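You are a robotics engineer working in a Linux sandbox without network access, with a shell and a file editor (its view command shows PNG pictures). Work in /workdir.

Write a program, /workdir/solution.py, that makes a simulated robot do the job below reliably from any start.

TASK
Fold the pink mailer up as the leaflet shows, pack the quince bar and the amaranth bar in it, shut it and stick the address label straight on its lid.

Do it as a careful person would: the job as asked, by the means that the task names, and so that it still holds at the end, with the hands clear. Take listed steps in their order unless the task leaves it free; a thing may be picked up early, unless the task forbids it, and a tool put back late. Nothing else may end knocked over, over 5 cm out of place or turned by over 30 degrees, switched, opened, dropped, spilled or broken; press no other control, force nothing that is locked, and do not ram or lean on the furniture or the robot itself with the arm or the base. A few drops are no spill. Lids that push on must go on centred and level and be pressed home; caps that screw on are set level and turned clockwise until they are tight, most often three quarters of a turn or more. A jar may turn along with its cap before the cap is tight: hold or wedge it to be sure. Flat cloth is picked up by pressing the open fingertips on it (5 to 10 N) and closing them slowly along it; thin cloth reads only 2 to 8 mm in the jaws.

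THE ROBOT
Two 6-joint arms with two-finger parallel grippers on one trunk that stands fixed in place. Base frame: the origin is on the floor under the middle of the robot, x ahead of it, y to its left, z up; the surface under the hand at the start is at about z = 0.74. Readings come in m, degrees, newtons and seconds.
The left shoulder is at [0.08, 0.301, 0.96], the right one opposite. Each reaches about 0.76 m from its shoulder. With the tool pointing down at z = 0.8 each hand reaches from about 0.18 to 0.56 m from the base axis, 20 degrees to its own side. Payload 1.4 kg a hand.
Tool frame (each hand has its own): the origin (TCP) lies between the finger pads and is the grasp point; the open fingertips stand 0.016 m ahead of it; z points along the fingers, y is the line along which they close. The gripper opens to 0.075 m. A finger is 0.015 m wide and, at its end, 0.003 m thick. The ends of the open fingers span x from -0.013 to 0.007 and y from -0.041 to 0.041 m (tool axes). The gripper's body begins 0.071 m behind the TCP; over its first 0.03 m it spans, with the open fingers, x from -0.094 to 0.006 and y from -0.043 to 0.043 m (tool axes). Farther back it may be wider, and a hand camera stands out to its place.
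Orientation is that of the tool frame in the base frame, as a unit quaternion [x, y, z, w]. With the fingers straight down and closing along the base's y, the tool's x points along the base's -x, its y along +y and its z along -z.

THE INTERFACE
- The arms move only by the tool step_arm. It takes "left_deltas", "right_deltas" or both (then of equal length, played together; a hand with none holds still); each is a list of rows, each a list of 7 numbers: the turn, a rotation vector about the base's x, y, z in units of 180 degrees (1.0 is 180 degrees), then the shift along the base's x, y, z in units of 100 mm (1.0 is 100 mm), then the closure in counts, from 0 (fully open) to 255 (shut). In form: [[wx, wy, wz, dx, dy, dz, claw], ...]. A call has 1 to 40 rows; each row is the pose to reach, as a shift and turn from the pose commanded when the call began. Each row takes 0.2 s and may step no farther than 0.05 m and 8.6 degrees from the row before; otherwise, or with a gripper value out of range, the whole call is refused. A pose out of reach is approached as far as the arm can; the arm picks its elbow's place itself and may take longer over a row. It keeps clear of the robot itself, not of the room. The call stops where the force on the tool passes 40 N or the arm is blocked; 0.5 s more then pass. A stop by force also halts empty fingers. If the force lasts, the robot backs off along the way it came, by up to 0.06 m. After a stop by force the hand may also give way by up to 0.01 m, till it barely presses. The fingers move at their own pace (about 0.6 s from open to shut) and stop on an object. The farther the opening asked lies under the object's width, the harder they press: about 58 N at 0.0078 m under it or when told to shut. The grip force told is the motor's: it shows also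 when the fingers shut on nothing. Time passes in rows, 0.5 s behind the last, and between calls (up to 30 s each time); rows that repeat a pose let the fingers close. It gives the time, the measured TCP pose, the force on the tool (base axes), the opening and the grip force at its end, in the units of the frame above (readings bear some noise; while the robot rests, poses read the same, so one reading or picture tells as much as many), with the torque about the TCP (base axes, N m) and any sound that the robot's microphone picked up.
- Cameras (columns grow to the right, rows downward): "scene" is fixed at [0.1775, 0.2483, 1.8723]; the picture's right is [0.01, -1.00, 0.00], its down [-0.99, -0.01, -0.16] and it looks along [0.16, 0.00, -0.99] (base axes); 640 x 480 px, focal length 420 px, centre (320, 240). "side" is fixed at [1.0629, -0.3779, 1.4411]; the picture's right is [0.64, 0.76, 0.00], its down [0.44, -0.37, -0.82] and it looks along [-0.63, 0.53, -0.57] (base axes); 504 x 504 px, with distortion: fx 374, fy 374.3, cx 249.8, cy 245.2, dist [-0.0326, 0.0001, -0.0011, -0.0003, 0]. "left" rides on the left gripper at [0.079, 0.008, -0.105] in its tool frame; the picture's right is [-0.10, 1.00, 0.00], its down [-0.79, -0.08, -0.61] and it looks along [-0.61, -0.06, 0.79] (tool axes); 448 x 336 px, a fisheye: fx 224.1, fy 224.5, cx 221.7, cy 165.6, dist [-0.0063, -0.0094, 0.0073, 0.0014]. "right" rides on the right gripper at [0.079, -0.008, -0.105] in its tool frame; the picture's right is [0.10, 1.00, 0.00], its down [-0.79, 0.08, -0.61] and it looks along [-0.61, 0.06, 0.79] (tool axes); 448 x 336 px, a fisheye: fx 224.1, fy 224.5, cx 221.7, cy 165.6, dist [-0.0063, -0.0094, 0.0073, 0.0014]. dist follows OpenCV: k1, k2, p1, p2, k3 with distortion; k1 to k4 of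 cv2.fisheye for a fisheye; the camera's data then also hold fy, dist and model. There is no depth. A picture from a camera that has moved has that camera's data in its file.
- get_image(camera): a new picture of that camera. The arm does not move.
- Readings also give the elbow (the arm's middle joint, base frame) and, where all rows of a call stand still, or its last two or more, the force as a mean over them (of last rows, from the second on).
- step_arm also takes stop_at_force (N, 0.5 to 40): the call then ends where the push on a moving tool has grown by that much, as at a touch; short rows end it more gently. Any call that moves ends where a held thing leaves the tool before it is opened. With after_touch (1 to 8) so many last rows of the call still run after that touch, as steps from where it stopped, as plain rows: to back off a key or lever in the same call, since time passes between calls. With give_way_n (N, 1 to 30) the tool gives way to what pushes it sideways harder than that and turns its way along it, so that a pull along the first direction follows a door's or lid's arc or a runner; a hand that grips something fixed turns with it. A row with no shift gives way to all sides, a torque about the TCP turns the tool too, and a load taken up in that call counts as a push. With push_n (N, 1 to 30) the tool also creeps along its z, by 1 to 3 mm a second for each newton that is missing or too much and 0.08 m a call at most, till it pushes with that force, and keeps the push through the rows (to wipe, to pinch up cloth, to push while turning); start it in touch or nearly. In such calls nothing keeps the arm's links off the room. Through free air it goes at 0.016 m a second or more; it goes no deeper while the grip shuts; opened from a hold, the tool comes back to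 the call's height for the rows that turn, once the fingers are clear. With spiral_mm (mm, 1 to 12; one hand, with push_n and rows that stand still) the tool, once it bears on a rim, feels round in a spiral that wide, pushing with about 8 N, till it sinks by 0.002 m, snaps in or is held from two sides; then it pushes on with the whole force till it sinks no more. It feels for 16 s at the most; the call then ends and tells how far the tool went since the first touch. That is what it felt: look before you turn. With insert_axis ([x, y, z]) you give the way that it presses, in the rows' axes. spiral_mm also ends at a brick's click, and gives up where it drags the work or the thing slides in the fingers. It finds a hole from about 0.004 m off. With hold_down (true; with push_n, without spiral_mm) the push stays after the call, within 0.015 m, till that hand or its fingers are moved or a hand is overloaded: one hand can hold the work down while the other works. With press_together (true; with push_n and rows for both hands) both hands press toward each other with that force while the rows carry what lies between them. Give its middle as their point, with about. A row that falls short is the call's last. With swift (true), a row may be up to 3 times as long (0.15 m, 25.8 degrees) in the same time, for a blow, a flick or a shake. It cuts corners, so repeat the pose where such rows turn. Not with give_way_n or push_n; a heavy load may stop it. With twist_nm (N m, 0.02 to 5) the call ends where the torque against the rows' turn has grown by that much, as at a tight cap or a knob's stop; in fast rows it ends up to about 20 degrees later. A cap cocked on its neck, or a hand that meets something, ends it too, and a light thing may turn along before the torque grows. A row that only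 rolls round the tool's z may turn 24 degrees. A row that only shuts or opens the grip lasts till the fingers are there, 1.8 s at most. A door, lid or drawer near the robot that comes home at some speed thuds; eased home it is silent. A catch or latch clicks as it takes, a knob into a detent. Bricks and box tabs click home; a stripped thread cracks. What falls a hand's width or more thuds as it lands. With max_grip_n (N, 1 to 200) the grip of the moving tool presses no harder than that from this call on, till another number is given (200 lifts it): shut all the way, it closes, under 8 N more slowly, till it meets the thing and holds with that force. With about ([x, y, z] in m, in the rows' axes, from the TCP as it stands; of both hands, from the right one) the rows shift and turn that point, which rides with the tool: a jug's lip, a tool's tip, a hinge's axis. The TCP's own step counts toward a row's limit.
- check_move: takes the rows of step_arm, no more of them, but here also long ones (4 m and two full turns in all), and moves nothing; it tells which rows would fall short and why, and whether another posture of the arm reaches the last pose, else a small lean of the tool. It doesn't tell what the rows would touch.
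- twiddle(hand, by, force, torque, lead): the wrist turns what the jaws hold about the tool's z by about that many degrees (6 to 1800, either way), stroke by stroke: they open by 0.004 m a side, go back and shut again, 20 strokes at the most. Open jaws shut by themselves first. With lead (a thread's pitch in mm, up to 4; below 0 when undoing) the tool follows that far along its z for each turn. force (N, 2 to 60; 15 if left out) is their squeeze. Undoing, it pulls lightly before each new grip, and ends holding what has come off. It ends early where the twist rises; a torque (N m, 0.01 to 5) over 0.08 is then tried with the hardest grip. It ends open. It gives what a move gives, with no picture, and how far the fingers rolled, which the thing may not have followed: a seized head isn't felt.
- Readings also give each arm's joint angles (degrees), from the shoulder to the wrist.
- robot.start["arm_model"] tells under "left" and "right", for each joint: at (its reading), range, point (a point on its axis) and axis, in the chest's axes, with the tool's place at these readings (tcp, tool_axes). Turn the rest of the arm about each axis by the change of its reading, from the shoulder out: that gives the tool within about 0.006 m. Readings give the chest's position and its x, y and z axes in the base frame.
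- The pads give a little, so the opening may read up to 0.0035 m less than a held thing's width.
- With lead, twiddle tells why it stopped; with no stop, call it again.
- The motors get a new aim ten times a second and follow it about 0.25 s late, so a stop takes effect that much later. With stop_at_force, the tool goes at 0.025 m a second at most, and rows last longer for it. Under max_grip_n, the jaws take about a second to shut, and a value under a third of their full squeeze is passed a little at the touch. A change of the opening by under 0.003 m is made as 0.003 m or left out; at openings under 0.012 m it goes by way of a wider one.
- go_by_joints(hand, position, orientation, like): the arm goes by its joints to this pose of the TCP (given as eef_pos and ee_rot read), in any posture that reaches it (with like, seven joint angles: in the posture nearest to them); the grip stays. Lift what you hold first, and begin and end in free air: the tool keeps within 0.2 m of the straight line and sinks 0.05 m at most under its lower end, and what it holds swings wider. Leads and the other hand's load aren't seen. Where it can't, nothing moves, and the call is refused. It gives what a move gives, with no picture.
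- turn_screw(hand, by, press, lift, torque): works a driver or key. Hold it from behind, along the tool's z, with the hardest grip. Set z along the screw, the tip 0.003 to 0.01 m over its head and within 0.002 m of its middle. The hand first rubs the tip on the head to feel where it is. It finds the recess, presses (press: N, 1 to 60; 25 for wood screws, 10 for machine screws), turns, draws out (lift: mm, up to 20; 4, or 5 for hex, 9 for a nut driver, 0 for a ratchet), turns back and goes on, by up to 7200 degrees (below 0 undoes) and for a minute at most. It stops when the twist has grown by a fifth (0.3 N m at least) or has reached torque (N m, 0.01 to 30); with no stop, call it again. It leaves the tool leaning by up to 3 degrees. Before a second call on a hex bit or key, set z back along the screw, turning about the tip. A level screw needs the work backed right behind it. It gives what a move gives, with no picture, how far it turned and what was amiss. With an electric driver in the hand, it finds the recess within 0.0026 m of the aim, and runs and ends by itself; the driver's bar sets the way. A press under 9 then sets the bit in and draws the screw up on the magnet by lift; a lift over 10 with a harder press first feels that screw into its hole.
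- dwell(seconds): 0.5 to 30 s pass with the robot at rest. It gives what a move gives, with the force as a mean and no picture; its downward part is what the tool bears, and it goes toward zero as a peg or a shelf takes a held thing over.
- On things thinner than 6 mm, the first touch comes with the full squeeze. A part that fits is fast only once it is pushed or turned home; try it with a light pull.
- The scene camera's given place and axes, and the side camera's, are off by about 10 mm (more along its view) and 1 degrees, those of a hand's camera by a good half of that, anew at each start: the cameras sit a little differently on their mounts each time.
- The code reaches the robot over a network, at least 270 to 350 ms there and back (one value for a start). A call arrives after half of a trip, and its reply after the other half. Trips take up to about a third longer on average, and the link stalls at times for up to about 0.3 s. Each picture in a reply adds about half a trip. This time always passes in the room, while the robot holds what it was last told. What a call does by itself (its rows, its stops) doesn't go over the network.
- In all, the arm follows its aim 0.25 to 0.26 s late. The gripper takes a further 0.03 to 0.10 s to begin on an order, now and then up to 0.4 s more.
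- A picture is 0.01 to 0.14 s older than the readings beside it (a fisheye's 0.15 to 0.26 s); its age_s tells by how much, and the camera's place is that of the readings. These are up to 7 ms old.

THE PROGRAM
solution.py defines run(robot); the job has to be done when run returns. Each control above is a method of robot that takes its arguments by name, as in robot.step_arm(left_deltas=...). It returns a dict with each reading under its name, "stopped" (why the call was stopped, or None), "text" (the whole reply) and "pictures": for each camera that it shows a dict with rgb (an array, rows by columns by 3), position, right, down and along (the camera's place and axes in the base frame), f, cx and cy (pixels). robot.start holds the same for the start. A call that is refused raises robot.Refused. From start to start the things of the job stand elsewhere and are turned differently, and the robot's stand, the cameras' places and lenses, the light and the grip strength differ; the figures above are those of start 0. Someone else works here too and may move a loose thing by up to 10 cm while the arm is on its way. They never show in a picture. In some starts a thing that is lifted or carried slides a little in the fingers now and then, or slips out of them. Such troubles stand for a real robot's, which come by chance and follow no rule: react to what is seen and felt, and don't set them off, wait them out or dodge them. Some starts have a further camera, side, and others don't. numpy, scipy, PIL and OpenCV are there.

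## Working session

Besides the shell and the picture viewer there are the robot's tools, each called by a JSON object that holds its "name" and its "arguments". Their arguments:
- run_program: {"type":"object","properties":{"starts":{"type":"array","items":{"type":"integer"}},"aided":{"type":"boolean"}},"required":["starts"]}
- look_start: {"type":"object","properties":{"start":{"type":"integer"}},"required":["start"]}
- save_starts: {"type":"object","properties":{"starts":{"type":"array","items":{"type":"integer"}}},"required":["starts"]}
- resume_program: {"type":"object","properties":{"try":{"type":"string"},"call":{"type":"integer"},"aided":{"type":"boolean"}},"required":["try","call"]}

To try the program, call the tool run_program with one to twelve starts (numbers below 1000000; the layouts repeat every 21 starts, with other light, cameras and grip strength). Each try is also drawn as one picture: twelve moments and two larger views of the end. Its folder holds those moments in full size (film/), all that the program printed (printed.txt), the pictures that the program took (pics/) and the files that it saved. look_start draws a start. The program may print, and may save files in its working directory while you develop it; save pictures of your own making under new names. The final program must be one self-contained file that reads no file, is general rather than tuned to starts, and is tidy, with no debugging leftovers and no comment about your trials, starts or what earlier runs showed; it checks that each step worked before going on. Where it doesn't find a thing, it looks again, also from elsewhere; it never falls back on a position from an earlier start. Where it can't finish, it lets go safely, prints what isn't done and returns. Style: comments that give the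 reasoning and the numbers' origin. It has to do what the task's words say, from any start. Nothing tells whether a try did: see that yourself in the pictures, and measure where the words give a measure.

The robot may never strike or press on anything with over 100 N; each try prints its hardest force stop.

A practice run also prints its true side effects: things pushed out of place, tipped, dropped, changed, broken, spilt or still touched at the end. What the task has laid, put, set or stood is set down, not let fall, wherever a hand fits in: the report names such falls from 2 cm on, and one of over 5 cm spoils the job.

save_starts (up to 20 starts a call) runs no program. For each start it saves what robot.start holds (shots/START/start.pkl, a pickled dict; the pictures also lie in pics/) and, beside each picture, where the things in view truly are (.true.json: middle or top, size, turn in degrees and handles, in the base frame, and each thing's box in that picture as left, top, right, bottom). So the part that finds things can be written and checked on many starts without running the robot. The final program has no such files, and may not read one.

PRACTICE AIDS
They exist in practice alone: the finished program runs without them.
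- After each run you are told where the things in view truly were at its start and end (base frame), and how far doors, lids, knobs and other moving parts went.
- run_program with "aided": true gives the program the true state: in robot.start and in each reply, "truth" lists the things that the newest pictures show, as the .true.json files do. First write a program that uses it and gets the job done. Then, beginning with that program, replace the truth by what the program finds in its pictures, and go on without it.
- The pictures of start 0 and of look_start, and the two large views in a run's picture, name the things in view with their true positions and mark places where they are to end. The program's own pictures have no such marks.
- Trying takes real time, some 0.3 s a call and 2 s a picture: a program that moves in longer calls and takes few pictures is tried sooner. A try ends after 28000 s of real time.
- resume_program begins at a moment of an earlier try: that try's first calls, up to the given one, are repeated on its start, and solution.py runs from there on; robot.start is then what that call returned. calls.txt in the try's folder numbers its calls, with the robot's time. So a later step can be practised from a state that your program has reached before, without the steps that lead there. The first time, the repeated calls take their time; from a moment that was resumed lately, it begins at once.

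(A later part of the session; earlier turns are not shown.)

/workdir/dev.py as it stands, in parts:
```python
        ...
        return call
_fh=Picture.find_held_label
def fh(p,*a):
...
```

```bash
cd /workdir; grep -v "back_off\|settle\|park\|overview" runs/119_start24/dev.log | cut -c1-130 | head -32; echo '{}' > cfg.json
```

```text
== set the bars aside (call 54)
   found the quince bar [537.0, 461.0, 1.0, 98.0]
   found the amaranth bar [353.0, 132.0, -38.0, 97.0]
   found the quince bar [537.0, 461.0, 1.0, 97.0]
   found the amaranth bar [353.0, 132.0, -38.0, 97.0]
   found the quince bar [537.0, 461.0, 1.0, 97.0]
60 124s take_bar:1106<set_aside L[-86,-185,85]w75f4 
61 124s take_bar:1107<set_aside left 
   sees 0.14 [351.0, 135.0, -37.0, 85.0]
62 127s take_bar:1116<set_aside L[-89,-189,5]w75f3 
63 127s take_bar:1118<set_aside left 
   sees 0.04 [349.0, 136.0, -38.0, 56.0]
64 133s take_bar:1121<set_aside L[-89,-190,4]w18f1 amaranth=(344,126,763,144,'tilt91')
65 137s take_bar:1124<set_aside L[-147,-174,34]w75f3 amaranth=(366,153,749,143,'tilt180')
   TROUBLE the jaws have not closed on the amaranth bar [] 1126
   BACK OFF
   found the quince bar [537.0, 461.0, 1.0, 97.0]
   found the amaranth bar [374.0, 157.0, -38.0, 96.0]
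   found the quince bar [537.0, 461.0, 1.0, 97.0]
   found the amaranth bar [374.0, 157.0, -38.0, 96.0]
   found the quince bar [537.0, 461.0, 1.0, 97.0]
77 159s take_bar:1106<set_aside L[-123,-170,88]w75f4 
78 159s take_bar:1107<set_aside left 
   sees 0.14 [372.0, 160.0, -38.0, 97.0]
79 162s take_bar:1116<set_aside L[-124,-175,7]w75f4 
80 162s take_bar:1118<set_aside left 
   sees 0.04 [371.0, 161.0, -36.0, 78.0]
81 166s take_bar:1121<set_aside L[-124,-175,7]w46f1 
82 168s set_aside:1157<clear_table L[-124,-176,36]w46f2 amaranth=(366,154,778,143,'tilt180')
83 173s set_aside:1158<clear_table L[-421,-261,14]w46f2 amaranth=(400,461,757,-180,'tilt179')
84 176s set_aside:1159<clear_table L[-421,-264,86]w66f2 amaranth=(400,460,749,-180,'tilt180')
   found the amaranth bar [406.0, 461.0, 3.0, 94.0]
```

{"name": "run_program", "arguments": {"starts": [31,33,36,29,30,34], "aided": true}}

```text
start 31: the program crashed; ended at 1403 s after 482 calls; force stops 1, the hardest at 46 N; side effects: dulces label is still touched; picture: runs/120_start31/film.png
truly, at the start (base frame, m): pink mailer middle [0.495, -0.106, 0.741], turned 1.0 degrees; quince bar middle [0.443, 0.288, 0.75], turned -122.0 degrees; pink mailer inside top [0.495, -0.102, 0.743], turned 1.0 degrees; amaranth bar middle [0.415, 0.423, 0.749], turned 52.0 degrees; address label middle [0.314, -0.318, 0.815], turned -105.0 degrees; pink mailer left inner wall middle [0.298, -0.109, 0.741], turned to -0.0 degrees (shut 90.0, open 0.0); pink mailer left wall top middle [0.335, -0.108, 0.741], turned to -0.0 degrees (shut 90.0, open 0.0); pink mailer left outer wall middle [0.372, -0.108, 0.741], turned to -0.0 degrees (shut 90.0, open 0.0); pink mailer left front ear middle [0.388,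 -0.191, 0.741], turned to -0.0 degrees (shut 90.0, open 0.0); pink mailer left back ear middle [0.386, -0.023, 0.741], turned to 0.0 degrees (shut 90.0, open 0.0); pink mailer left lid wing middle [0.39, 0.062, 0.741], turned to 0.0 degrees (shut 90.0, open 0.0); pink mailer tuck flap middle [0.491, 0.144, 0.741], turned to -0.0 degrees (shut 90.0, open 0.0); label feeder middle [0.356, -0.329, 0.777], turned -105.0 degrees; pink mailer lid middle [0.492, 0.064, 0.741], turned to -0.0 degrees (shut 90.0, open 0.0); pink mailer front wall middle [0.496, -0.191, 0.741], turned to 0.0 degrees (shut 90.0, open 0.0); pink mailer back wall middle [0.493, -0.02, 0.741], turned to -0.0 degrees (shut 90.0, open 0.0)
truly, at the end (base frame, m): pink mailer middle [0.359, 0.05, 0.741], turned -71.0 degrees; quince bar middle [0.357, 0.05, 0.753], turned 110.0 degrees; pink mailer inside top [0.363, 0.051, 0.743], turned -71.0 degrees; amaranth bar middle [0.359, 0.05, 0.772], turned -70.0 degrees; address label middle [0.367, 0.034, 0.858], turned -71.0 degrees; pink mailer lid middle [0.359, 0.05, 0.808], turned to 91.2 degrees (shut 90.0, open 0.0); pink mailer right wall top middle [0.387, -0.03, 0.809], turned to 93.9 degrees (shut 90.0, open 0.0); pink mailer tuck flap middle [0.313, 0.034, 0.775], turned to 88.5 degrees (shut 90.0, open 0.0); pink mailer front wall middle [0.31, 0.033, 0.775], turned to 89.3 degrees (shut 90.0, open 0.0); pink mailer right lid wing middle [0.386, -0.022, 0.783], turned to 89.9 degrees (shut 90.0, open 0.0); pink mailer left wall top middle [0.331, 0.131, 0.809], turned to 91.8 degrees (shut 90.0, open 0.0); pink mailer right inner wall middle [0.385, -0.027, 0.776], turned to 85.5 degrees (shut 90.0, open 0.0); pink mailer back wall middle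 [0.407, 0.067, 0.776], turned to 91.1 degrees (shut 90.0, open 0.0); pink mailer right front ear middle [0.359, -0.04, 0.774], turned to 89.4 degrees (shut 90.0, open 0.0); pink mailer right outer wall middle [0.388, -0.034, 0.776], turned to 89.6 degrees (shut 90.0, open 0.0); pink mailer right back ear middle [0.413, -0.021, 0.774], turned to 89.5 degrees (shut 90.0, open 0.0)
truly, parts that move: pink mailer left inner wall turns from 90 (shut) to 0 (open) degrees: -0 at the start, -0 to 111.5 on the way, 87.1 at the end; pink mailer left wall top turns from 90 (shut) to 0 (open) degrees: -0 at the start, -16.4 to 98.3 on the way, 91.8 at the end; pink mailer left outer wall turns from 90 (shut) to 0 (open) degrees: -0 at the start, -0 to 90.6 on the way, 89.6 at the end; pink mailer left front ear turns from 90 (shut) to 0 (open) degrees: -0 at the start, -28.2 to 165.9 on the way, 89.5 at the end; pink mailer left back ear turns from 90 (shut) to 0 (open) degrees: 0 at the start, -29.3 to 158.9 on the way, 89.5 at the end; pink mailer left lid wing turns from 90 (shut) to 0 (open) degrees: 0 at the start, 0 to 153.8 on the way, 90.6 at the end; pink mailer tuck flap turns from 90 (shut) to 0 (open) degrees: -0 at the start, -0 to 129.2 on the way, 88.5 at the end; pink mailer lid turns from 90 (shut) to 0 (open) degrees: -0 at the start, -8.6 to 91.5 on the way, 91.2 at the end
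Trouble while trying to pack the amaranth bar: the amaranth bar does not lie between the fingers
Trouble while trying to shut the lid: stopped in row 12 (left hand): the force on the tool passed its limit at 46 N (the readings are from after the stop); the commanded pose is now the measured one
Traceback (most recent call last):
  File "solution.py", line 7, in run
    def run(robot): dev.run(robot)
                    ~~~~~~~^^^^^^^
  File "/workdir/dev.py", line 97, in run
    else: M.run(spy)
          ~~~~~^^^^^
  File "/workdir/main.py", line 1922, in run
    if not job.attempt(name, step):
           ~~~~~~~~~~~^^^^^^^^^^^^
  File "/workdir/dev.py", line 83, in attempt
    ok=super().attempt(name,logged,CFG.get('tries',tries))
  File "/workdir/main.py", line 1038, in attempt
    step()
    ~~~~^^
  File "/workdir/dev.py", line 81, in logged
    try: step()
         ~~~~^^
  File "/workdir/main.py", line 1906, in stick_label
    self.lay_label()
    ~~~~~~~~~~~~~~^^
  File "/workdir/main.py", line 1877, in lay_label
    stub = (picture.find_held_label(self.tip(RIGHT), axes) - 53.3) * cos_sin(45)[0]
            ~~~~~~~~~~~~~~~~~~~~~~~^^^^^^^^^^^^^^^^^^^^^^^
  File "/workdir/dev.py", line 52, in fh
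    r=_fh(p,*a); SPY[0].say('   held',round(r)); return r
  File "/workdir/dev.py", line 52, in fh
    r=_fh(p,*a); SPY[0].say('   held',round(r)); return r
  File "/workdir/dev.py", line 52, in fh
    r=_fh(p,*a); SPY[0].say('   held',round(r)); return r
RecursionError: maximum recursion depth exceeded

start 33: the program ran to its end; ended at 1276 s after 438 calls; force stops 0; side effects: none; picture: runs/120_start33/film.png
truly, at the start (base frame, m): pink mailer middle [0.46, 0.147, 0.741], turned 165.0 degrees; quince bar middle [0.262, 0.407, 0.75], turned -26.0 degrees; pink mailer inside top [0.459, 0.143, 0.743], turned 165.0 degrees; amaranth bar middle [0.571, 0.442, 0.749], turned 79.0 degrees; address label middle [0.323, -0.26, 0.815], turned -90.0 degrees; pink mailer right lid wing middle [0.318, 0.01, 0.741], turned to 0.0 degrees (shut 90.0, open 0.0); pink mailer right back ear middle [0.334, 0.093, 0.741], turned to 0.0 degrees (shut 90.0, open 0.0); pink mailer lid middle [0.416, -0.017, 0.741], turned to -0.0 degrees (shut 90.0, open 0.0); pink mailer right wall top middle [0.306, 0.188, 0.741], turned to -0.0 degrees (shut 90.0, open 0.0); pink mailer tuck flap middle [0.396, -0.094, 0.741], turned to -0.0 degrees (shut 90.0, open 0.0); pink mailer right outer wall middle [0.342, 0.178, 0.741], turned to -0.0 degrees (shut 90.0, open 0.0); pink mailer back wall middle [0.438, 0.064, 0.741], turned to -0.0 degrees (shut 90.0, open 0.0); pink mailer right inner wall middle [0.27, 0.197, 0.741], turned to -0.0 degrees (shut 90.0, open 0.0); pink mailer right front ear middle [0.378, 0.256, 0.741], turned to -0.0 degrees (shut 90.0, open 0.0); pink mailer left lid wing middle [0.515, -0.042, 0.741], turned to 0.0 degrees (shut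 90.0, open 0.0); pink mailer front wall middle [0.482, 0.229, 0.741], turned to 0.0 degrees (shut 90.0, open 0.0)
truly, at the end (base frame, m): pink mailer middle [0.371, 0.097, 0.741], turned -91.0 degrees; quince bar middle [0.401, 0.469, 0.75], turned 0.0 degrees; pink mailer inside top [0.375, 0.097, 0.743], turned -91.0 degrees; amaranth bar middle [0.522, 0.47, 0.749], turned 0.0 degrees; address label middle [0.323, -0.26, 0.815], turned -90.0 degrees; label feeder middle [0.366, -0.26, 0.777], turned -90.0 degrees; pink mailer left lid wing middle [0.427, 0.198, 0.859], turned to 0.3 degrees (shut 90.0, open 0.0); pink mailer left wall top middle [0.373, 0.182, 0.809], turned to 93.0 degrees (shut 90.0, open 0.0); pink mailer left front ear middle [0.345, 0.183, 0.774], turned to 89.5 degrees (shut 90.0, open 0.0); pink mailer left outer wall middle [0.373, 0.186, 0.776], turned to 89.6 degrees (shut 90.0, open 0.0); pink mailer left inner wall middle [0.373, 0.179, 0.776], turned to 86.4 degrees (shut 90.0, open 0.0)
truly, parts that move: pink mailer right lid wing turns from 90 (shut) to 0 (open) degrees: 0 at the start, 0 to 0.6 on the way, 0.1 at the end; pink mailer right back ear turns from 90 (shut) to 0 (open) degrees: 0 at the start, -26.3 to 151.9 on the way, 87.9 at the end; pink mailer lid turns from 90 (shut) to 0 (open) degrees: -0 at the start, -2.9 to 0.6 on the way, -0.4 at the end; pink mailer right wall top turns from 90 (shut) to 0 (open) degrees: -0 at the start, -0.6 to 0.7 on the way, -0.1 at the end; pink mailer tuck flap turns from 90 (shut) to 0 (open) degrees: -0 at the start, -0 to 0.5 on the way, 0.3 at the end; pink mailer right outer wall turns from 90 (shut) to 0 (open) degrees: -0 at the start, -0.1 to 2.7 on the way, 0.1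 at the end; pink mailer back wall turns from 90 (shut) to 0 (open) degrees: -0 at the start, -0.1 to 146 on the way, 89.2 at the end; pink mailer right inner wall turns from 90 (shut) to 0 (open) degrees: -0 at the start, -0.6 to 0.3 on the way, 0.1 at the end
Trouble while trying to fold the right side wall: the tab of the right wall has not clicked home
Trouble while trying to fold the right side wall: the tab of the right wall has not clicked home
Trouble while trying to fold the right side wall: the tab of the right wall has not clicked home
Trouble while trying to fold the right side wall: the tab of the right wall has not clicked home
Trouble while trying to fold the right side wall: the tab of the right wall has not clicked home
Trouble while trying to fold the right side wall: the tab of the right wall has not clicked home
Not done: fold the right side wall; pack the quince bar; pack the amaranth bar; fold the right wing; fold the left wing; shut the lid; stick the label on; check that the lid has stayed shut

start 36: the program crashed; ended at 1187 s after 408 calls; force stops 0; side effects: dulces label is still touched; picture: runs/120_start36/film.png
truly, at the start (base frame, m): pink mailer middle [0.438, -0.042, 0.741], turned 15.0 degrees; quince bar middle [0.458, 0.38, 0.75], turned -76.0 degrees; pink mailer inside top [0.437, -0.038, 0.743], turned 15.0 degrees; amaranth bar middle [0.332, 0.301, 0.749], turned -16.0 degrees; address label middle [0.321, -0.318, 0.815], turned -84.0 degrees; pink mailer left outer wall middle [0.32, -0.074, 0.741], turned to -0.0 degrees (shut 90.0, open 0.0); pink mailer left wall top middle [0.284, -0.084, 0.741], turned to -0.0 degrees (shut 90.0, open 0.0); pink mailer left front ear middle [0.356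, -0.152, 0.741], turned to -0.0 degrees (shut 90.0, open 0.0); pink mailer left inner wall middle [0.249, -0.094, 0.741], turned to -0.0 degrees (shut 90.0, open 0.0); pink mailer left back ear middle [0.312, 0.01, 0.741], turned to 0.0 degrees (shut 90.0, open 0.0); pink mailer front wall middle [0.46, -0.124, 0.741], turned to 0.0 degrees (shut 90.0, open 0.0); pink mailer back wall middle [0.415, 0.041, 0.741], turned to -0.0 degrees (shut 90.0, open 0.0); pink mailer left lid wing middle [0.295, 0.094, 0.741], turned to 0.0 degrees (shut 90.0, open 0.0); pink mailer tuck flap middle [0.371, 0.199, 0.741], turned to -0.0 degrees (shut 90.0, open 0.0); label feeder middle [0.364, -0.314, 0.777], turned -84.0 degrees; pink mailer lid middle [0.393, 0.121, 0.741], turned to -0.0 degrees (shut 90.0, open 0.0)
truly, at the end (base frame, m): pink mailer middle [0.403, 0.066, 0.741], turned -81.0 degrees; quince bar middle [0.399, 0.064, 0.753], turned -80.0 degrees; pink mailer inside top [0.407, 0.066, 0.743], turned -81.0 degrees; amaranth bar middle [0.4, 0.064, 0.772], turned -81.0 degrees; address label middle [0.414, 0.05, 0.851], turned -80.0 degrees; pink mailer lid middle [0.404, 0.066, 0.807], turned to 91.4 degrees (shut 90.0, open 0.0); pink mailer right wall top middle [0.416, -0.019, 0.809], turned to 94.2 degrees (shut 90.0, open 0.0); pink mailer tuck flap middle [0.355, 0.058, 0.775], turned to 88.2 degrees (shut 90.0, open 0.0); pink mailer front wall middle [0.352, 0.058, 0.775], turned to 89.3 degrees (shut 90.0, open 0.0); pink mailer right lid wing middle [0.417, -0.01, 0.782], turned to 91.5 degrees (shut 90.0, open 0.0); pink mailer right inner wall middle [0.416, -0.015, 0.776], turned to 85.2 degrees (shut 90.0, open 0.0); pink mailer left wall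 top middle [0.391, 0.15, 0.809], turned to 91.8 degrees (shut 90.0, open 0.0); pink mailer back wall middle [0.454, 0.073, 0.776], turned to 91.1 degrees (shut 90.0, open 0.0); pink mailer right front ear middle [0.387, -0.023, 0.774], turned to 89.6 degrees (shut 90.0, open 0.0); pink mailer right outer wall middle [0.417, -0.022, 0.776], turned to 89.6 degrees (shut 90.0, open 0.0); pink mailer right back ear middle [0.444, -0.014, 0.774], turned to 90.0 degrees (shut 90.0, open 0.0)
truly, parts that move: pink mailer left outer wall turns from 90 (shut) to 0 (open) degrees: -0 at the start, -0 to 90.6 on the way, 89.6 at the end; pink mailer left wall top turns from 90 (shut) to 0 (open) degrees: -0 at the start, -0 to 95.8 on the way, 91.8 at the end; pink mailer left front ear turns from 90 (shut) to 0 (open) degrees: -0 at the start, -16.9 to 164.1 on the way, 89.5 at the end; pink mailer left inner wall turns from 90 (shut) to 0 (open) degrees: -0 at the start, -0 to 111.7 on the way, 86.5 at the end; pink mailer left back ear turns from 90 (shut) to 0 (open) degrees: 0 at the start, -29.9 to 158.1 on the way, 89.5 at the end; pink mailer front wall turns from 90 (shut) to 0 (open) degrees: 0 at the start, -2.3 to 142.7 on the way, 89.3 at the end; pink mailer back wall turns from 90 (shut) to 0 (open) degrees: -0 at the start, -0 to 147.7 on the way, 91.1 at the end; pink mailer left lid wing turns from 90 (shut) to 0 (open) degrees: 0 at the start, 0 to 155.1 on the way, 91.7 at the end
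Traceback (most recent call last):
  File "solution.py", line 7, in run
    def run(robot): dev.run(robot)
                    ~~~~~~~^^^^^^^
  File "/workdir/dev.py", line 97, in run
    else: M.run(spy)
          ~~~~~^^^^^
  File "/workdir/main.py", line 1922, in run
    if not job.attempt(name, step):
           ~~~~~~~~~~~^^^^^^^^^^^^
  File "/workdir/dev.py", line 83, in attempt
    ok=super().attempt(name,logged,CFG.get('tries',tries))
  File "/workdir/main.py", line 1038, in attempt
    step()
    ~~~~^^
  File "/workdir/dev.py", line 81, in logged
    try: step()
         ~~~~^^
  File "/workdir/main.py", line 1906, in stick_label
    self.lay_label()
    ~~~~~~~~~~~~~~^^
  File "/workdir/main.py", line 1877, in lay_label
    stub = (picture.find_held_label(self.tip(RIGHT), axes) - 53.3) * cos_sin(45)[0]
            ~~~~~~~~~~~~~~~~~~~~~~~^^^^^^^^^^^^^^^^^^^^^^^
  File "/workdir/dev.py", line 52, in fh
    r=_fh(p,*a); SPY[0].say('   held',round(r)); return r
  File "/workdir/dev.py", line 52, in fh
    r=_fh(p,*a); SPY[0].say('   held',round(r)); return r
  File "/workdir/dev.py", line 52, in fh
    r=_fh(p,*a); SPY[0].say('   held',round(r)); return r
RecursionError: maximum recursion depth exceeded

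start 29: the program crashed; ended at 1256 s after 430 calls; force stops 0; side effects: dulces label is still touched; picture: runs/120_start29/film.png
truly, at the start (base frame, m): pink mailer middle [0.454, 0.024, 0.741], turned -25.0 degrees; quince bar middle [0.397, 0.309, 0.75], turned 22.0 degrees; pink mailer inside top [0.456, 0.028, 0.743], turned -25.0 degrees; amaranth bar middle [0.545, 0.482, 0.749], turned 68.0 degrees; address label middle [0.388, -0.357, 0.815], turned -79.0 degrees; pink mailer left front ear middle [0.321, -0.007, 0.741], turned to -0.0 degrees (shut 90.0, open 0.0); pink mailer front wall middle [0.419, -0.053, 0.741], turned to 0.0 degrees (shut 90.0, open 0.0); pink mailer left outer wall middle [0.343, 0.075, 0.741], turned to -0.0 degrees (shut 90.0, open 0.0); pink mailer left wall top middle [0.309, 0.091, 0.741], turned to -0.0 degrees (shut 90.0, open 0.0); pink mailer right front ear middle [0.517, -0.097, 0.741], turned to -0.0 degrees (shut 90.0, open 0.0); pink mailer left inner wall middle [0.276, 0.106, 0.741], turned to -0.0 degrees (shut 90.0, open 0.0); pink mailer left back ear middle [0.391, 0.145, 0.741], turned to 0.0 degrees (shut 90.0, open 0.0); pink mailer right outer wall middle [0.565, -0.027, 0.741], turned to -0.0 degrees (shut 90.0, open 0.0); pink mailer back wall middle [0.49, 0.102, 0.741], turned to -0.0 degrees (shut 90.0, open 0.0); label feeder middle [0.43, -0.349, 0.777], turned -79.0 degrees; pink mailer right wall top middle [0.599, -0.043, 0.741], turned to -0.0 degrees (shut 90.0, open 0.0)
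truly, at the end (base frame, m): pink mailer middle [0.387, 0.07, 0.741], turned -79.0 degrees; quince bar middle [0.387, 0.068, 0.753], turned -78.0 degrees; pink mailer inside top [0.391, 0.071, 0.743], turned -79.0 degrees; amaranth bar middle [0.385, 0.07, 0.772], turned -79.0 degrees; address label middle [0.398, 0.055, 0.849], turned -77.0 degrees; pink mailer lid middle [0.387, 0.07, 0.807], turned to 91.3 degrees (shut 90.0, open 0.0); pink mailer right wall top middle [0.404, -0.014, 0.809], turned to 93.9 degrees (shut 90.0, open 0.0); pink mailer tuck flap middle [0.339, 0.06, 0.775], turned to 88.4 degrees (shut 90.0, open 0.0); pink mailer front wall middle [0.336, 0.06, 0.775], turned to 89.3 degrees (shut 90.0, open 0.0); pink mailer right lid wing middle [0.404, -0.005, 0.782], turned to 90.7 degrees (shut 90.0, open 0.0); pink mailer left wall top middle [0.37, 0.153, 0.81], turned to 90.0 degrees (shut 90.0, open 0.0); pink mailer right inner wall middle [0.403, -0.01, 0.776], turned to 85.5 degrees (shut 90.0, open 0.0); pink mailer back wall middle [0.437, 0.08, 0.776], turned to 91.1 degrees (shut 90.0, open 0.0); pink mailer right front ear middle [0.375, -0.019, 0.774], turned to 89.4 degrees (shut 90.0, open 0.0); pink mailer right outer wall middle [0.404, -0.017, 0.776], turned to 89.6 degrees (shut 90.0, open 0.0); pink mailer left lid wing middle [0.374, 0.145, 0.783], turned to 91.1 degrees (shut 90.0, open 0.0)
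truly, parts that move: pink mailer left front ear turns from 90 (shut) to 0 (open) degrees: -0 at the start, -27.9 to 168.1 on the way, 89.7 at the end; pink mailer front wall turns from 90 (shut) to 0 (open) degrees: 0 at the start, -0.3 to 147 on the way, 89.3 at the end; pink mailer left outer wall turns from 90 (shut) to 0 (open) degrees: -0 at the start, -14.7 to 90.6 on the way, 89.6 at the end; pink mailer left wall top turns from 90 (shut) to 0 (open) degrees: -0 at the start, -5.4 to 98.2 on the way, 90 at the end; pink mailer right front ear turns from 90 (shut) to 0 (open) degrees: -0 at the start, -27.9 to 152.7 on the way, 89.4 at the end; pink mailer left inner wall turns from 90 (shut) to 0 (open) degrees: -0 at the start, -0.9 to 110.9 on the way, 89.4 at the end; pink mailer left back ear turns from 90 (shut) to 0 (open) degrees: 0 at the start, -29.3 to 152.3 on the way, 89.5 at the end; pink mailer right outer wall turns from 90 (shut) to 0 (open) degrees: -0 at the start, -0 to 90.4 on the way, 89.6 at the end
Traceback (most recent call last):
  File "solution.py", line 7, in run
    def run(robot): dev.run(robot)
                    ~~~~~~~^^^^^^^
  File "/workdir/dev.py", line 97, in run
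    else: M.run(spy)
          ~~~~~^^^^^
  File "/workdir/main.py", line 1922, in run
    if not job.attempt(name, step):
           ~~~~~~~~~~~^^^^^^^^^^^^
  File "/workdir/dev.py", line 83, in attempt
    ok=super().attempt(name,logged,CFG.get('tries',tries))
  File "/workdir/main.py", line 1038, in attempt
    step()
    ~~~~^^
  File "/workdir/dev.py", line 81, in logged
    try: step()
         ~~~~^^
  File "/workdir/main.py", line 1906, in stick_label
    self.lay_label()
    ~~~~~~~~~~~~~~^^
  File "/workdir/main.py", line 1877, in lay_label
    stub = (picture.find_held_label(self.tip(RIGHT), axes) - 53.3) * cos_sin(45)[0]
            ~~~~~~~~~~~~~~~~~~~~~~~^^^^^^^^^^^^^^^^^^^^^^^
  File "/workdir/dev.py", line 52, in fh
    r=_fh(p,*a); SPY[0].say('   held',round(r)); return r
  File "/workdir/dev.py", line 52, in fh
    r=_fh(p,*a); SPY[0].say('   held',round(r)); return r
  File "/workdir/dev.py", line 52, in fh
    r=_fh(p,*a); SPY[0].say('   held',round(r)); return r
RecursionError: maximum recursion depth exceeded

start 30: the program crashed; ended at 1259 s after 435 calls; force stops 0; side effects: dulces label is still touched; picture: runs/120_start30/film.png
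truly, at the start (base frame, m): pink mailer middle [0.371, 0.11, 0.741], turned -71.0 degrees; quince bar middle [0.361, 0.405, 0.75], turned -94.0 degrees; pink mailer inside top [0.374, 0.111, 0.743], turned -71.0 degrees; amaranth bar middle [0.473, 0.439, 0.749], turned 123.0 degrees; address label middle [0.381, -0.34, 0.815], turned -96.0 degrees; pink mailer right front ear middle [0.326, -0.019, 0.741], turned to -0.0 degrees (shut 90.0, open 0.0); pink mailer left inner wall middle [0.307, 0.296, 0.741], turned to -0.0 degrees (shut 90.0, open 0.0); pink mailer left wall top middle [0.319, 0.261, 0.741], turned to -0.0 degrees (shut 90.0, open 0.0); pink mailer front wall middle [0.29, 0.083, 0.741], turned to 0.0 degrees (shut 90.0, open 0.0); pink mailer left outer wall middle [0.331, 0.226, 0.741], turned to -0.0 degrees (shut 90.0, open 0.0); pink mailer right outer wall middle [0.41, -0.006, 0.741], turned to -0.0 degrees (shut 90.0, open 0.0); pink mailer left back ear middle [0.416, 0.239, 0.741], turned to 0.0 degrees (shut 90.0, open 0.0); pink mailer right wall top middle [0.422, -0.041, 0.741], turned to -0.0 degrees (shut 90.0, open 0.0); pink mailer right inner wall middle [0.434, -0.076, 0.741], turned to -0.0 degrees (shut 90.0, open 0.0); pink mailer left front ear middle [0.256, 0.185, 0.741], turned to -0.0 degrees (shut 90.0, open 0.0); pink mailer left lid wing middle [0.498, 0.261, 0.741], turned to 0.0 degrees (shut 90.0, open 0.0)
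truly, at the end (base frame, m): pink mailer middle [0.398, 0.069, 0.741], turned -81.0 degrees; quince bar middle [0.395, 0.067, 0.753], turned 99.0 degrees; pink mailer inside top [0.402, 0.07, 0.743], turned -81.0 degrees; amaranth bar middle [0.394, 0.068, 0.772], turned 100.0 degrees; address label middle [0.404, 0.054, 0.855], turned -81.0 degrees; pink mailer lid middle [0.398, 0.069, 0.807], turned to 91.3 degrees (shut 90.0, open 0.0); pink mailer right wall top middle [0.411, -0.015, 0.809], turned to 94.0 degrees (shut 90.0, open 0.0); pink mailer tuck flap middle [0.35, 0.062, 0.775], turned to 88.4 degrees (shut 90.0, open 0.0); pink mailer front wall middle [0.347, 0.061, 0.775], turned to 89.3 degrees (shut 90.0, open 0.0); pink mailer right lid wing middle [0.412, -0.006, 0.783], turned to 90.6 degrees (shut 90.0, open 0.0); pink mailer left wall top middle [0.385, 0.153, 0.809], turned to 91.4 degrees (shut 90.0, open 0.0); pink mailer right inner wall middle [0.411, -0.011, 0.776], turned to 85.4 degrees (shut 90.0, open 0.0); pink mailer back wall middle [0.448, 0.077, 0.776], turned to 91.1 degrees (shut 90.0, open 0.0); pink mailer right front ear middle [0.383, -0.019, 0.774], turned to 89.4 degrees (shut 90.0, open 0.0); pink mailer right outer wall middle [0.412, -0.018, 0.776], turned to 89.6 degrees (shut 90.0, open 0.0); pink mailer right back ear middle [0.439, -0.01, 0.774], turned to 89.6 degrees (shut 90.0, open 0.0)
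truly, parts that move: pink mailer right front ear turns from 90 (shut) to 0 (open) degrees: -0 at the start, -30.6 to 154.5 on the way, 89.4 at the end; pink mailer left inner wall turns from 90 (shut) to 0 (open) degrees: -0 at the start, -0.2 to 111.9 on the way, 87.4 at the end; pink mailer left wall top turns from 90 (shut) to 0 (open) degrees: -0 at the start, -12.7 to 98 on the way, 91.4 at the end; pink mailer front wall turns from 90 (shut) to 0 (open) degrees: 0 at the start, -0.5 to 147.8 on the way, 89.3 at the end; pink mailer left outer wall turns from 90 (shut) to 0 (open) degrees: -0 at the start, -0 to 90.5 on the way, 89.6 at the end; pink mailer right outer wall turns from 90 (shut) to 0 (open) degrees: -0 at the start, -0 to 90.4 on the way, 89.6 at the end; pink mailer left back ear turns from 90 (shut) to 0 (open) degrees: 0 at the start, -29 to 158.6 on the way, 89.5 at the end; pink mailer right wall top turns from 90 (shut) to 0 (open) degrees: -0 at the start, -0 to 99.1 on the way, 94 at the end
Trouble while trying to set the bars aside: the quince bar does not lie between the fingers
Traceback (most recent call last):
  File "solution.py", line 7, in run
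    def run(robot): dev.run(robot)
                    ~~~~~~~^^^^^^^
  File "/workdir/dev.py", line 97, in run
    else: M.run(spy)
          ~~~~~^^^^^
  File "/workdir/main.py", line 1922, in run
    if not job.attempt(name, step):
           ~~~~~~~~~~~^^^^^^^^^^^^
  File "/workdir/dev.py", line 83, in attempt
    ok=super().attempt(name,logged,CFG.get('tries',tries))
  File "/workdir/main.py", line 1038, in attempt
    step()
    ~~~~^^
  File "/workdir/dev.py", line 81, in logged
    try: step()
         ~~~~^^
  File "/workdir/main.py", line 1906, in stick_label
    self.lay_label()
    ~~~~~~~~~~~~~~^^
  File "/workdir/main.py", line 1877, in lay_label
    stub = (picture.find_held_label(self.tip(RIGHT), axes) - 53.3) * cos_sin(45)[0]
            ~~~~~~~~~~~~~~~~~~~~~~~^^^^^^^^^^^^^^^^^^^^^^^
  File "/workdir/dev.py", line 52, in fh
    r=_fh(p,*a); SPY[0].say('   held',round(r)); return r
  File "/workdir/dev.py", line 52, in fh
    r=_fh(p,*a); SPY[0].say('   held',round(r)); return r
  File "/workdir/dev.py", line 52, in fh
    r=_fh(p,*a); SPY[0].say('   held',round(r)); return r
RecursionError: maximum recursion depth exceeded

start 34: the program crashed; ended at 1357 s after 482 calls; force stops 0; side effects: dulces label is still touched; picture: runs/120_start34/film.png
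truly, at the start (base frame, m): pink mailer middle [0.492, -0.005, 0.741], turned -180.0 degrees; quince bar middle [0.555, 0.185, 0.75], turned 86.0 degrees; pink mailer inside top [0.492, -0.009, 0.743], turned -180.0 degrees; amaranth bar middle [0.488, 0.308, 0.749], turned 176.0 degrees; address label middle [0.417, -0.44, 0.815], turned -100.0 degrees; pink mailer right lid wing middle [0.391, -0.175, 0.741], turned to 0.0 degrees (shut 90.0, open 0.0); pink mailer right back ear middle [0.384, -0.09, 0.741], turned to 0.0 degrees (shut 90.0, open 0.0); pink mailer right inner wall middle [0.295, -0.007, 0.741], turned to -0.0 degrees (shut 90.0, open 0.0); pink mailer right wall top middle [0.332, -0.006, 0.741], turned to -0.0 degrees (shut 90.0, open 0.0); pink mailer right outer wall middle [0.369, -0.006, 0.741], turned to -0.0 degrees (shut 90.0, open 0.0); pink mailer lid middle [0.493, -0.175, 0.741], turned to -0.0 degrees (shut 90.0, open 0.0); pink mailer back wall middle [0.492, -0.091, 0.741], turned to -0.0 degrees (shut 90.0, open 0.0); pink mailer tuck flap middle [0.493, -0.255, 0.741], turned to -0.0 degrees (shut 90.0, open 0.0); pink mailer right front ear middle [0.383, 0.078, 0.741], turned to -0.0 degrees (shut 90.0, open 0.0); pink mailer front wall middle [0.491, 0.08, 0.741], turned to 0.0 degrees (shut 90.0, open 0.0); pink mailer left lid wing middle [0.595, -0.174, 0.741], turned to 0.0 degrees (shut 90.0, open 0.0)
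truly, at the end (base frame, m): pink mailer middle [0.401, 0.072, 0.741], turned -81.0 degrees; quince bar middle [0.402, 0.069, 0.753], turned 99.0 degrees; pink mailer inside top [0.405, 0.072, 0.743], turned -81.0 degrees; amaranth bar middle [0.401, 0.071, 0.772], turned 99.0 degrees; address label middle [0.412, 0.059, 0.85], turned -81.0 degrees; pink mailer lid middle [0.401, 0.072, 0.808], turned to 91.0 degrees (shut 90.0, open 0.0); pink mailer right wall top middle [0.415, -0.012, 0.809], turned to 94.1 degrees (shut 90.0, open 0.0); pink mailer tuck flap middle [0.352, 0.064, 0.775], turned to 88.7 degrees (shut 90.0, open 0.0); pink mailer front wall middle [0.349, 0.063, 0.775], turned to 89.2 degrees (shut 90.0, open 0.0); pink mailer right lid wing middle [0.415, -0.004, 0.783], turned to 90.4 degrees (shut 90.0, open 0.0); pink mailer left wall top middle [0.387, 0.156, 0.809], turned to 92.1 degrees (shut 90.0, open 0.0); pink mailer right inner wall middle [0.414, -0.009, 0.776], turned to 85.3 degrees (shut 90.0, open 0.0); pink mailer back wall middle [0.451, 0.08, 0.776], turned to 91.1 degrees (shut 90.0, open 0.0); pink mailer right front ear middle [0.386, -0.017, 0.774], turned to 89.7 degrees (shut 90.0, open 0.0); pink mailer right outer wall middle [0.415, -0.016, 0.776], turned to 89.6 degrees (shut 90.0, open 0.0); pink mailer left lid wing middle [0.39, 0.147, 0.783], turned to 92.4 degrees (shut 90.0, open 0.0)
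truly, parts that move: pink mailer right lid wing turns from 90 (shut) to 0 (open) degrees: 0 at the start, -0.5 to 152.9 on the way, 90.4 at the end; pink mailer right back ear turns from 90 (shut) to 0 (open) degrees: 0 at the start, -29.6 to 159.1 on the way, 90 at the end; pink mailer right inner wall turns from 90 (shut) to 0 (open) degrees: -0 at the start, -0 to 111.3 on the way, 85.3 at the end; pink mailer right wall top turns from 90 (shut) to 0 (open) degrees: -0 at the start, -0.1 to 98.9 on the way, 94.1 at the end; pink mailer right outer wall turns from 90 (shut) to 0 (open) degrees: -0 at the start, -0.2 to 90.4 on the way, 89.6 at the end; pink mailer lid turns from 90 (shut) to 0 (open) degrees: -0 at the start, -5 to 91.5 on the way, 91 at the end; pink mailer back wall turns from 90 (shut) to 0 (open) degrees: -0 at the start, -0.1 to 147.6 on the way, 91.1 at the end; pink mailer tuck flap turns from 90 (shut) to 0 (open) degrees: -0 at the start, -0 to 130.8 on the way, 88.7 at the end
Trouble while trying to set the bars aside: the quince bar is no longer where it was
Trouble while trying to pack the quince bar: the quince bar does not lie between the fingers
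Traceback (most recent call last):
  File "solution.py", line 7, in run
    def run(robot): dev.run(robot)
                    ~~~~~~~^^^^^^^
  File "/workdir/dev.py", line 97, in run
    else: M.run(spy)
          ~~~~~^^^^^
  File "/workdir/main.py", line 1922, in run
    if not job.attempt(name, step):
           ~~~~~~~~~~~^^^^^^^^^^^^
  File "/workdir/dev.py", line 83, in attempt
    ok=super().attempt(name,logged,CFG.get('tries',tries))
  File "/workdir/main.py", line 1038, in attempt
    step()
    ~~~~^^
  File "/workdir/dev.py", line 81, in logged
    try: step()
         ~~~~^^
  File "/workdir/main.py", line 1906, in stick_label
    self.lay_label()
    ~~~~~~~~~~~~~~^^
  File "/workdir/main.py", line 1877, in lay_label
    stub = (picture.find_held_label(self.tip(RIGHT), axes) - 53.3) * cos_sin(45)[0]
            ~~~~~~~~~~~~~~~~~~~~~~~^^^^^^^^^^^^^^^^^^^^^^^
  File "/workdir/dev.py", line 52, in fh
    r=_fh(p,*a); SPY[0].say('   held',round(r)); return r
  File "/workdir/dev.py", line 52, in fh
    r=_fh(p,*a); SPY[0].say('   held',round(r)); return r
  File "/workdir/dev.py", line 52, in fh
    r=_fh(p,*a); SPY[0].say('   held',round(r)); return r
RecursionError: maximum recursion depth exceeded
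```

```bash
cd /workdir; sed -i 's/^_fh=Picture.find_held_label/_fh=Picture.__dict__.get("_orig") or Picture.find_held_label; Picture._orig=_fh/' dev.py; for s in 31 33 36 29 30 34; do echo "$s: $(grep -h 'sees 0.04' runs/120_start$s/dev.log | sed 's/.*, \([-0-9]*\).0\]/\1/' | tr '\n' ' ')"; done; grep -h -B7 "between the fingers" runs/120_start3[014]/dev.log | grep -v "1107\|1118" | cut -c1-110; sed -n '/== fold the left side/,$p' runs/120_start33/dev.log | grep -v "back_off\|settle\|park" | cut -c1-170 | sed -n 24,48p
```

```text
31: 87 88 84 29 74 82 
33: 85 76 
36: 54 78 60 79 
29: 89 72 67 79 
30: 81 48 94 79 
34: 72 28 36 77 79 
   found the amaranth bar [538.0, 459.0, 0.0, 77.0]
47 101s take_bar:1106<set_aside L[-279,82,87]w75f2 
   sees 0.14 [362.0, 406.0, 86.0, 97.0]
49 104s take_bar:1116<set_aside L[-286,84,7]w75f2 quince=(365,457,750,-94)
   sees 0.04 [373.0, 454.0, 71.0, 48.0]
   TROUBLE the quince bar does not lie between the fingers [] 1120
--
   found the amaranth bar [537.0, 464.0, 1.0, 69.0]
300 848s take_bar:1106<pack L[-130,382,86]w75f8 
   sees 0.14 [531.0, 470.0, 1.0, 89.0]
302 851s take_bar:1116<pack L[-138,383,6]w75f2 amaranth=(538,548,749,1)
   sees 0.04 [512.0, 518.0, -7.0, 29.0]
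   TROUBLE the amaranth bar does not lie between the fingers [] 1120
--
   found the quince bar [407.0, 445.0, 1.0, 91.0]
332 922s take_bar:1106<pack L[-223,288,88]w75f3 
   sees 0.14 [407.0, 452.0, -1.0, 95.0]
334 925s take_bar:1116<pack L[-227,294,8]w75f4 quince=(374,375,750,178)
   sees 0.04 [361.0, 407.0, 3.0, 36.0]
   TROUBLE the quince bar does not lie between the fingers [] 1120
268 774s seat_side:1547<fold_side L[-84,-8,27]w9f2 
269 776s seat_side:1548<fold_side L[-85,-10,20]w9f26 HEARD click LT=83 LI=98
270 778s seat_side:1551<fold_side L[-85,-8,20]w24f0 
271 780s seat_side:1554<fold_side L[-83,-40,89]w28f3 
272 781s fold_side:1583 L[-84,-7,83]w0f4 
273 786s fold_side:1584 L[-85,-10,91]w0f1 LT=94 LI=85
274 788s fold_side:1586 L[-191,-35,140]w0f4 
275 792s fold_side:1588 R[180,-51,141]w36f3 
== fold the right side wall (call 276)
277 798s from_above:924<look scene 
   look {'x': 387, 'y': 107, 'yaw': -89, 'back': 88, 'RO': 0, 'RT': 2, 'RI': -1} true (382, 107, -89) {'RO': 0, 'RT': 0, 'RI': 0, 'back': 88}
278 807s fold_side:1565 L[-37,-54,85]w45f3 
279 810s pinch:1277<fold_side L[-38,-53,49]w3f18 back=89
280 816s lift_side_flap:1492<fold_side R[211,-31,12]w60f2 
281 818s lift_side_flap:1493<fold_side R[214,-35,2]w60f5 
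282 820s lift_side_flap:1494<fold_side L[-37,-53,49]w3f14 R[195,-33,5]w61f6 
283 823s lift_side_flap:1497<fold_side R[157,-30,65]w60f3 
284 828s lift_side_flap:1499<fold_side 
285 830s lift_side_flap:1500<fold_side L[-38,-53,49]w3f13 R[209,-31,59]w60f1 
286 831s lift_side_flap:1502<fold_side R[210,-30,11]w60f2 
287 836s lift_side_flap:1503<fold_side R[56,-28,108]w60f5 
288 840s lift_side_flap:1505<fold_side 
289 842s lift_side_flap:1506<fold_side R[195,-30,132]w60f2 
290 845s roll_side:1525<fold_side R[185,-15,48]w0f3 
291 848s roll_side:1527<fold_side R[99,-14,68]w50f3 
```

```bash
cd /workdir; for s in 33 31 36 29 30 34; do echo $s; grep -h "lift_side_flap:149[347]" runs/120_start$s/dev.log | sed 's/^[0-9]* [0-9]*s lift_side_flap:149.<fold_side //; s/L\[-3[0-9],-5[0-9],[0-9]*\]w3f[0-9]* //; s/ R\[3[0-9],-5[0-9],[0-9]*\]w3f[0-9]*//' | tr '\n' '|' | cut -c1-620; echo; done; grep -h "calibrated" runs/120_start33/dev.log; grep -h "pin:\|start_folds:13[0-9][0-9]" runs/120_start33/dev.log | cut -c1-120 | head -24
```

```text
33
L[-211,-31,5]w60f11 |L[-201,-30,5]w61f7 box=(382,107,-89)|L[-167,-32,63]w61f4 LO=5 LT=35 LI=15|R[214,-35,2]w60f5 |R[195,-33,5]w61f6 |R[157,-30,65]w60f3 |R[213,-35,2]w59f1 |R[194,-31,5]w60f6 |R[159,-30,65]w59f2 |R[214,-33,2]w60f1 |R[194,-30,5]w60f4 |R[157,-30,66]w60f4 |R[214,-34,2]w60f2 |R[194,-30,5]w60f5 |R[158,-31,65]w60f2 |R[214,-34,2]w60f1 |R[194,-31,5]w60f6 |R[157,-31,65]w60f2 |R[214,-34,2]w60f2 |R[180,-22,10]w60f2 |R[157,-32,65]w60f3 |

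31
L[-211,-29,6]w60f14 |L[-200,-29,6]w60f8 |L[-168,-30,65]w60f4 LI=18 LT=39|R[211,-31,5]w60f10 |R[195,-31,7]w60f7 |R[171,-33,64]w60f6 RO=3 RT=32 RI=16|

36
L[-210,-31,6]w60f11 |L[-201,-31,5]w61f7 |L[-168,-32,64]w61f3 LT=36 LI=17|R[210,-31,6]w60f10 |R[194,-30,7]w61f7 |R[171,-32,64]w61f6 RO=3 RT=32 RI=16|

29
L[-212,-30,5]w60f11 |L[-204,-30,4]w60f9 R[37,-55,48]w2f14 |L[-169,-32,64]w60f5 LT=38 LI=19|R[210,-31,5]w60f12 |R[203,-31,5]w61f10 |R[170,-32,64]w60f4 RO=3 RT=31 RI=17|

30
L[-210,-30,6]w59f15 |L[-205,-30,5]w60f12 |L[-170,-31,63]w60f5 LI=16 LT=39|R[211,-31,6]w60f14 |L[-37,-54,49]w2f8 R[196,-30,7]w60f7 |R[173,-31,63]w60f4 RO=4 RT=29 RI=16|

34
L[-211,-31,6]w60f14 |L[-205,-31,5]w61f9 R[38,-55,48]w2f13 |L[-167,-33,64]w60f2 LO=4 LT=38 LI=15|R[210,-31,6]w60f11 |L[-38,-53,49]w2f14 R[195,-32,7]w61f7 |R[173,-33,62]w61f7 RI=16 RT=29 RO=4|

   calibrated [464.7, 144.8, 164.9] true (460, 147, 165) views 11
   calibrated [386.2, 85.5, 3.5] true (382, 85, 4) views 28
145 357s start_folds:1330 L[-26,75,14]w0f0 R[-30,-102,13]w60f2 
146 360s start_folds:1333 L[-27,76,2]w0f20 R[-30,-104,3]w60f11 
147 363s start_folds:1336 L[-27,75,3]w0f21 R[-30,-83,6]w61f11 
148 366s start_folds:1340 R[-32,-3,135]w60f8 box=(382,84,4,'tilt2')
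149 369s start_folds:1343 
150 372s start_folds:1344 L[-27,76,2]w0f20 R[-31,-58,139]w60f6 
151 375s start_folds:1345 R[29,-88,19]w0f6 
152 379s start_folds:1347 L[43,12,87]w0f5 
153 384s pin:1251<start_folds L[42,13,1]w0f23 box=(382,84,4)
154 386s start_folds:1349 R[31,-80,43]w0f4 
155 390s start_folds:1350 R[30,-135,109]w0f3 
156 393s start_folds:1352 L[10,149,159]w0f3 box=(382,84,4,'tilt2')
159 406s start_folds:1330 L[-26,77,12]w0f1 R[-30,-101,13]w60f2 
160 409s start_folds:1333 L[-27,77,2]w0f23 R[-31,-103,3]w60f9 
161 412s start_folds:1336 L[-27,75,3]w0f27 R[-30,-81,7]w61f9 
162 416s start_folds:1340 R[-31,-7,132]w60f8 box=(380,105,3,'tilt54') back=54 front=10 LT=-13
163 418s start_folds:1343 
164 421s start_folds:1344 L[-26,76,2]w0f19 R[-31,-58,138]w60f6 box=(381,100,4,'tilt49') back=48 front=1 LO=3
165 425s start_folds:1345 R[30,-89,20]w0f2 box=(385,89,5,'tilt27') RO=3 back=27 LT=2
166 429s start_folds:1347 L[45,11,86]w0f2 box=(385,87,5,'tilt24') back=24
167 434s pin:1251<start_folds L[43,10,1]w0f20 box=(385,83,5) front=36
168 436s start_folds:1349 R[31,-86,38]w0f9 front=52
169 439s start_folds:1350 R[29,-135,109]w0f3 front=24
170 443s start_folds:1352 L[9,151,159]w0f2 box=(385,88,5,'tilt23')
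```

```bash
cd /workdir; sed -n '/== shut the lid/,/== stick/p' runs/120_start31/dev.log | grep -v "back_off\|settle\|park\|from_above\|right $" | sed "s/'//g; s/ (the readings.*one//; s/<shut_lid//; s/^[0-9]* [0-9]*s //" | cut -c1-190 | head -50
```

```text
== shut the lid (call 392)
   look {x: 399, y: 68, yaw: -81, lid: 0} true (396, 67, -81) {lid: 0}
shut_lid:1749 R[192,9,131]w0f4 
   look {x: 399, y: 67, yaw: -81, lid: 3} true (396, 67, -81) {lid: 0}
shut_lid:1765 R[84,-1,80]w0f4 
shut_lid:1767 R[85,-4,68]w0f19 RI=85
crease_lid:1682 L[27,75,216]w0f3 
crease_lid:1683 L[32,-84,62]w0f8 tuck=31 lid=87 front=91
crease_lid:1686 L[31,-74,52]w0f19 tuck=54
crease_lid:1687 quince=(395,65,753,100) tuck=57
crease_lid:1688 L[-150,-80,204]w0f2 tuck=31 lid=52
shut_lid:1777 R[130,0,115]w0f3 
shut_lid:1749 R[191,10,129]w0f4 
   look {x: 397, y: 68, yaw: -81, lid: 55, tuck: 29} true (396, 67, -81) {lid: 52, tuck: 31}
shut_lid:1765 R[85,-1,80]w0f3 
shut_lid:1767 R[85,-5,67]w0f21 
crease_tuck:1700 L[28,-120,117]w0f3 
crease_tuck:1702 L[30,-83,118]w0f5 tuck=42
crease_tuck:1704 L[30,-68,126]w0f3 tuck=54 lid=42
crease_tuck:1704 L[30,-62,110]w0f6 tuck=71 back=87
crease_tuck:1704 L[30,-49,96]w0f5 tuck=90 lid=39
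crease_tuck:1704 L[30,-31,84]w0f4 tuck=111
crease_tuck:1704 L[30,-13,79]w0f5 tuck=127 lid=35
crease_tuck:1705 
crease_tuck:1706 L[28,-87,103]w0f3 tuck=76 lid=42
crease_tuck:1707 L[-149,-81,202]w0f3 
shut_lid:1777 R[132,-1,113]w0f3 back=90
shut_lid:1749 R[191,9,132]w0f3 
   look {x: 398, y: 69, yaw: -81, lid: 44, tuck: 76} true (396, 68, -81) {lid: 42, tuck: 76}
shut_lid:1765 R[82,-1,79]w0f4 
shut_lid:1767 R[82,-5,65]w0f18 RW=94
tuck_in:1722 L[7,-10,180]w67f5 
tuck_in:1723 L[27,-15,125]w70f2 
tuck_in:1725 L[28,-6,117]w64f3 tuck=97 lid=50
tuck_in:1725 L[27,2,115]w47f6 tuck=129
tuck_in:1725 L[29,-5,104]w47f4 lid=57
tuck_in:1725 L[29,-11,91]w50f3 tuck=124 lid=60
tuck_in:1726 L[33,-23,84]w67f17 tuck=121
tuck_in:1728 L[26,-38,141]w67f2 
press_lid:1732 L[-1,-28,140]w0f6 
press_lid:1733 L[0,-30,104]w0f15 STOP stopped in row 12 (left hand): the force on the tool passed its limit at 46 N LT=92 lid=70
   TROUBLE stopped in row 12 (left hand): the force on the tool passed its limit at 46 N [] 774
   BACK OFF
   look {x: 359, y: 49, yaw: -71, lid: 38, tuck: 25} true (359, 49, -71) {lid: 46, tuck: 76}
shut_lid:1749 R[189,10,131]w0f2 
   look {x: 361, y: 49, yaw: -71, lid: 46, tuck: 77} true (359, 49, -71) {lid: 46, tuck: 76}
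shut_lid:1765 R[83,-1,83]w0f3 
shut_lid:1767 R[84,-5,69]w0f24 
tuck_in:1722 L[3,-20,177]w67f2 
tuck_in:1723 L[27,-19,123]w70f2 
```

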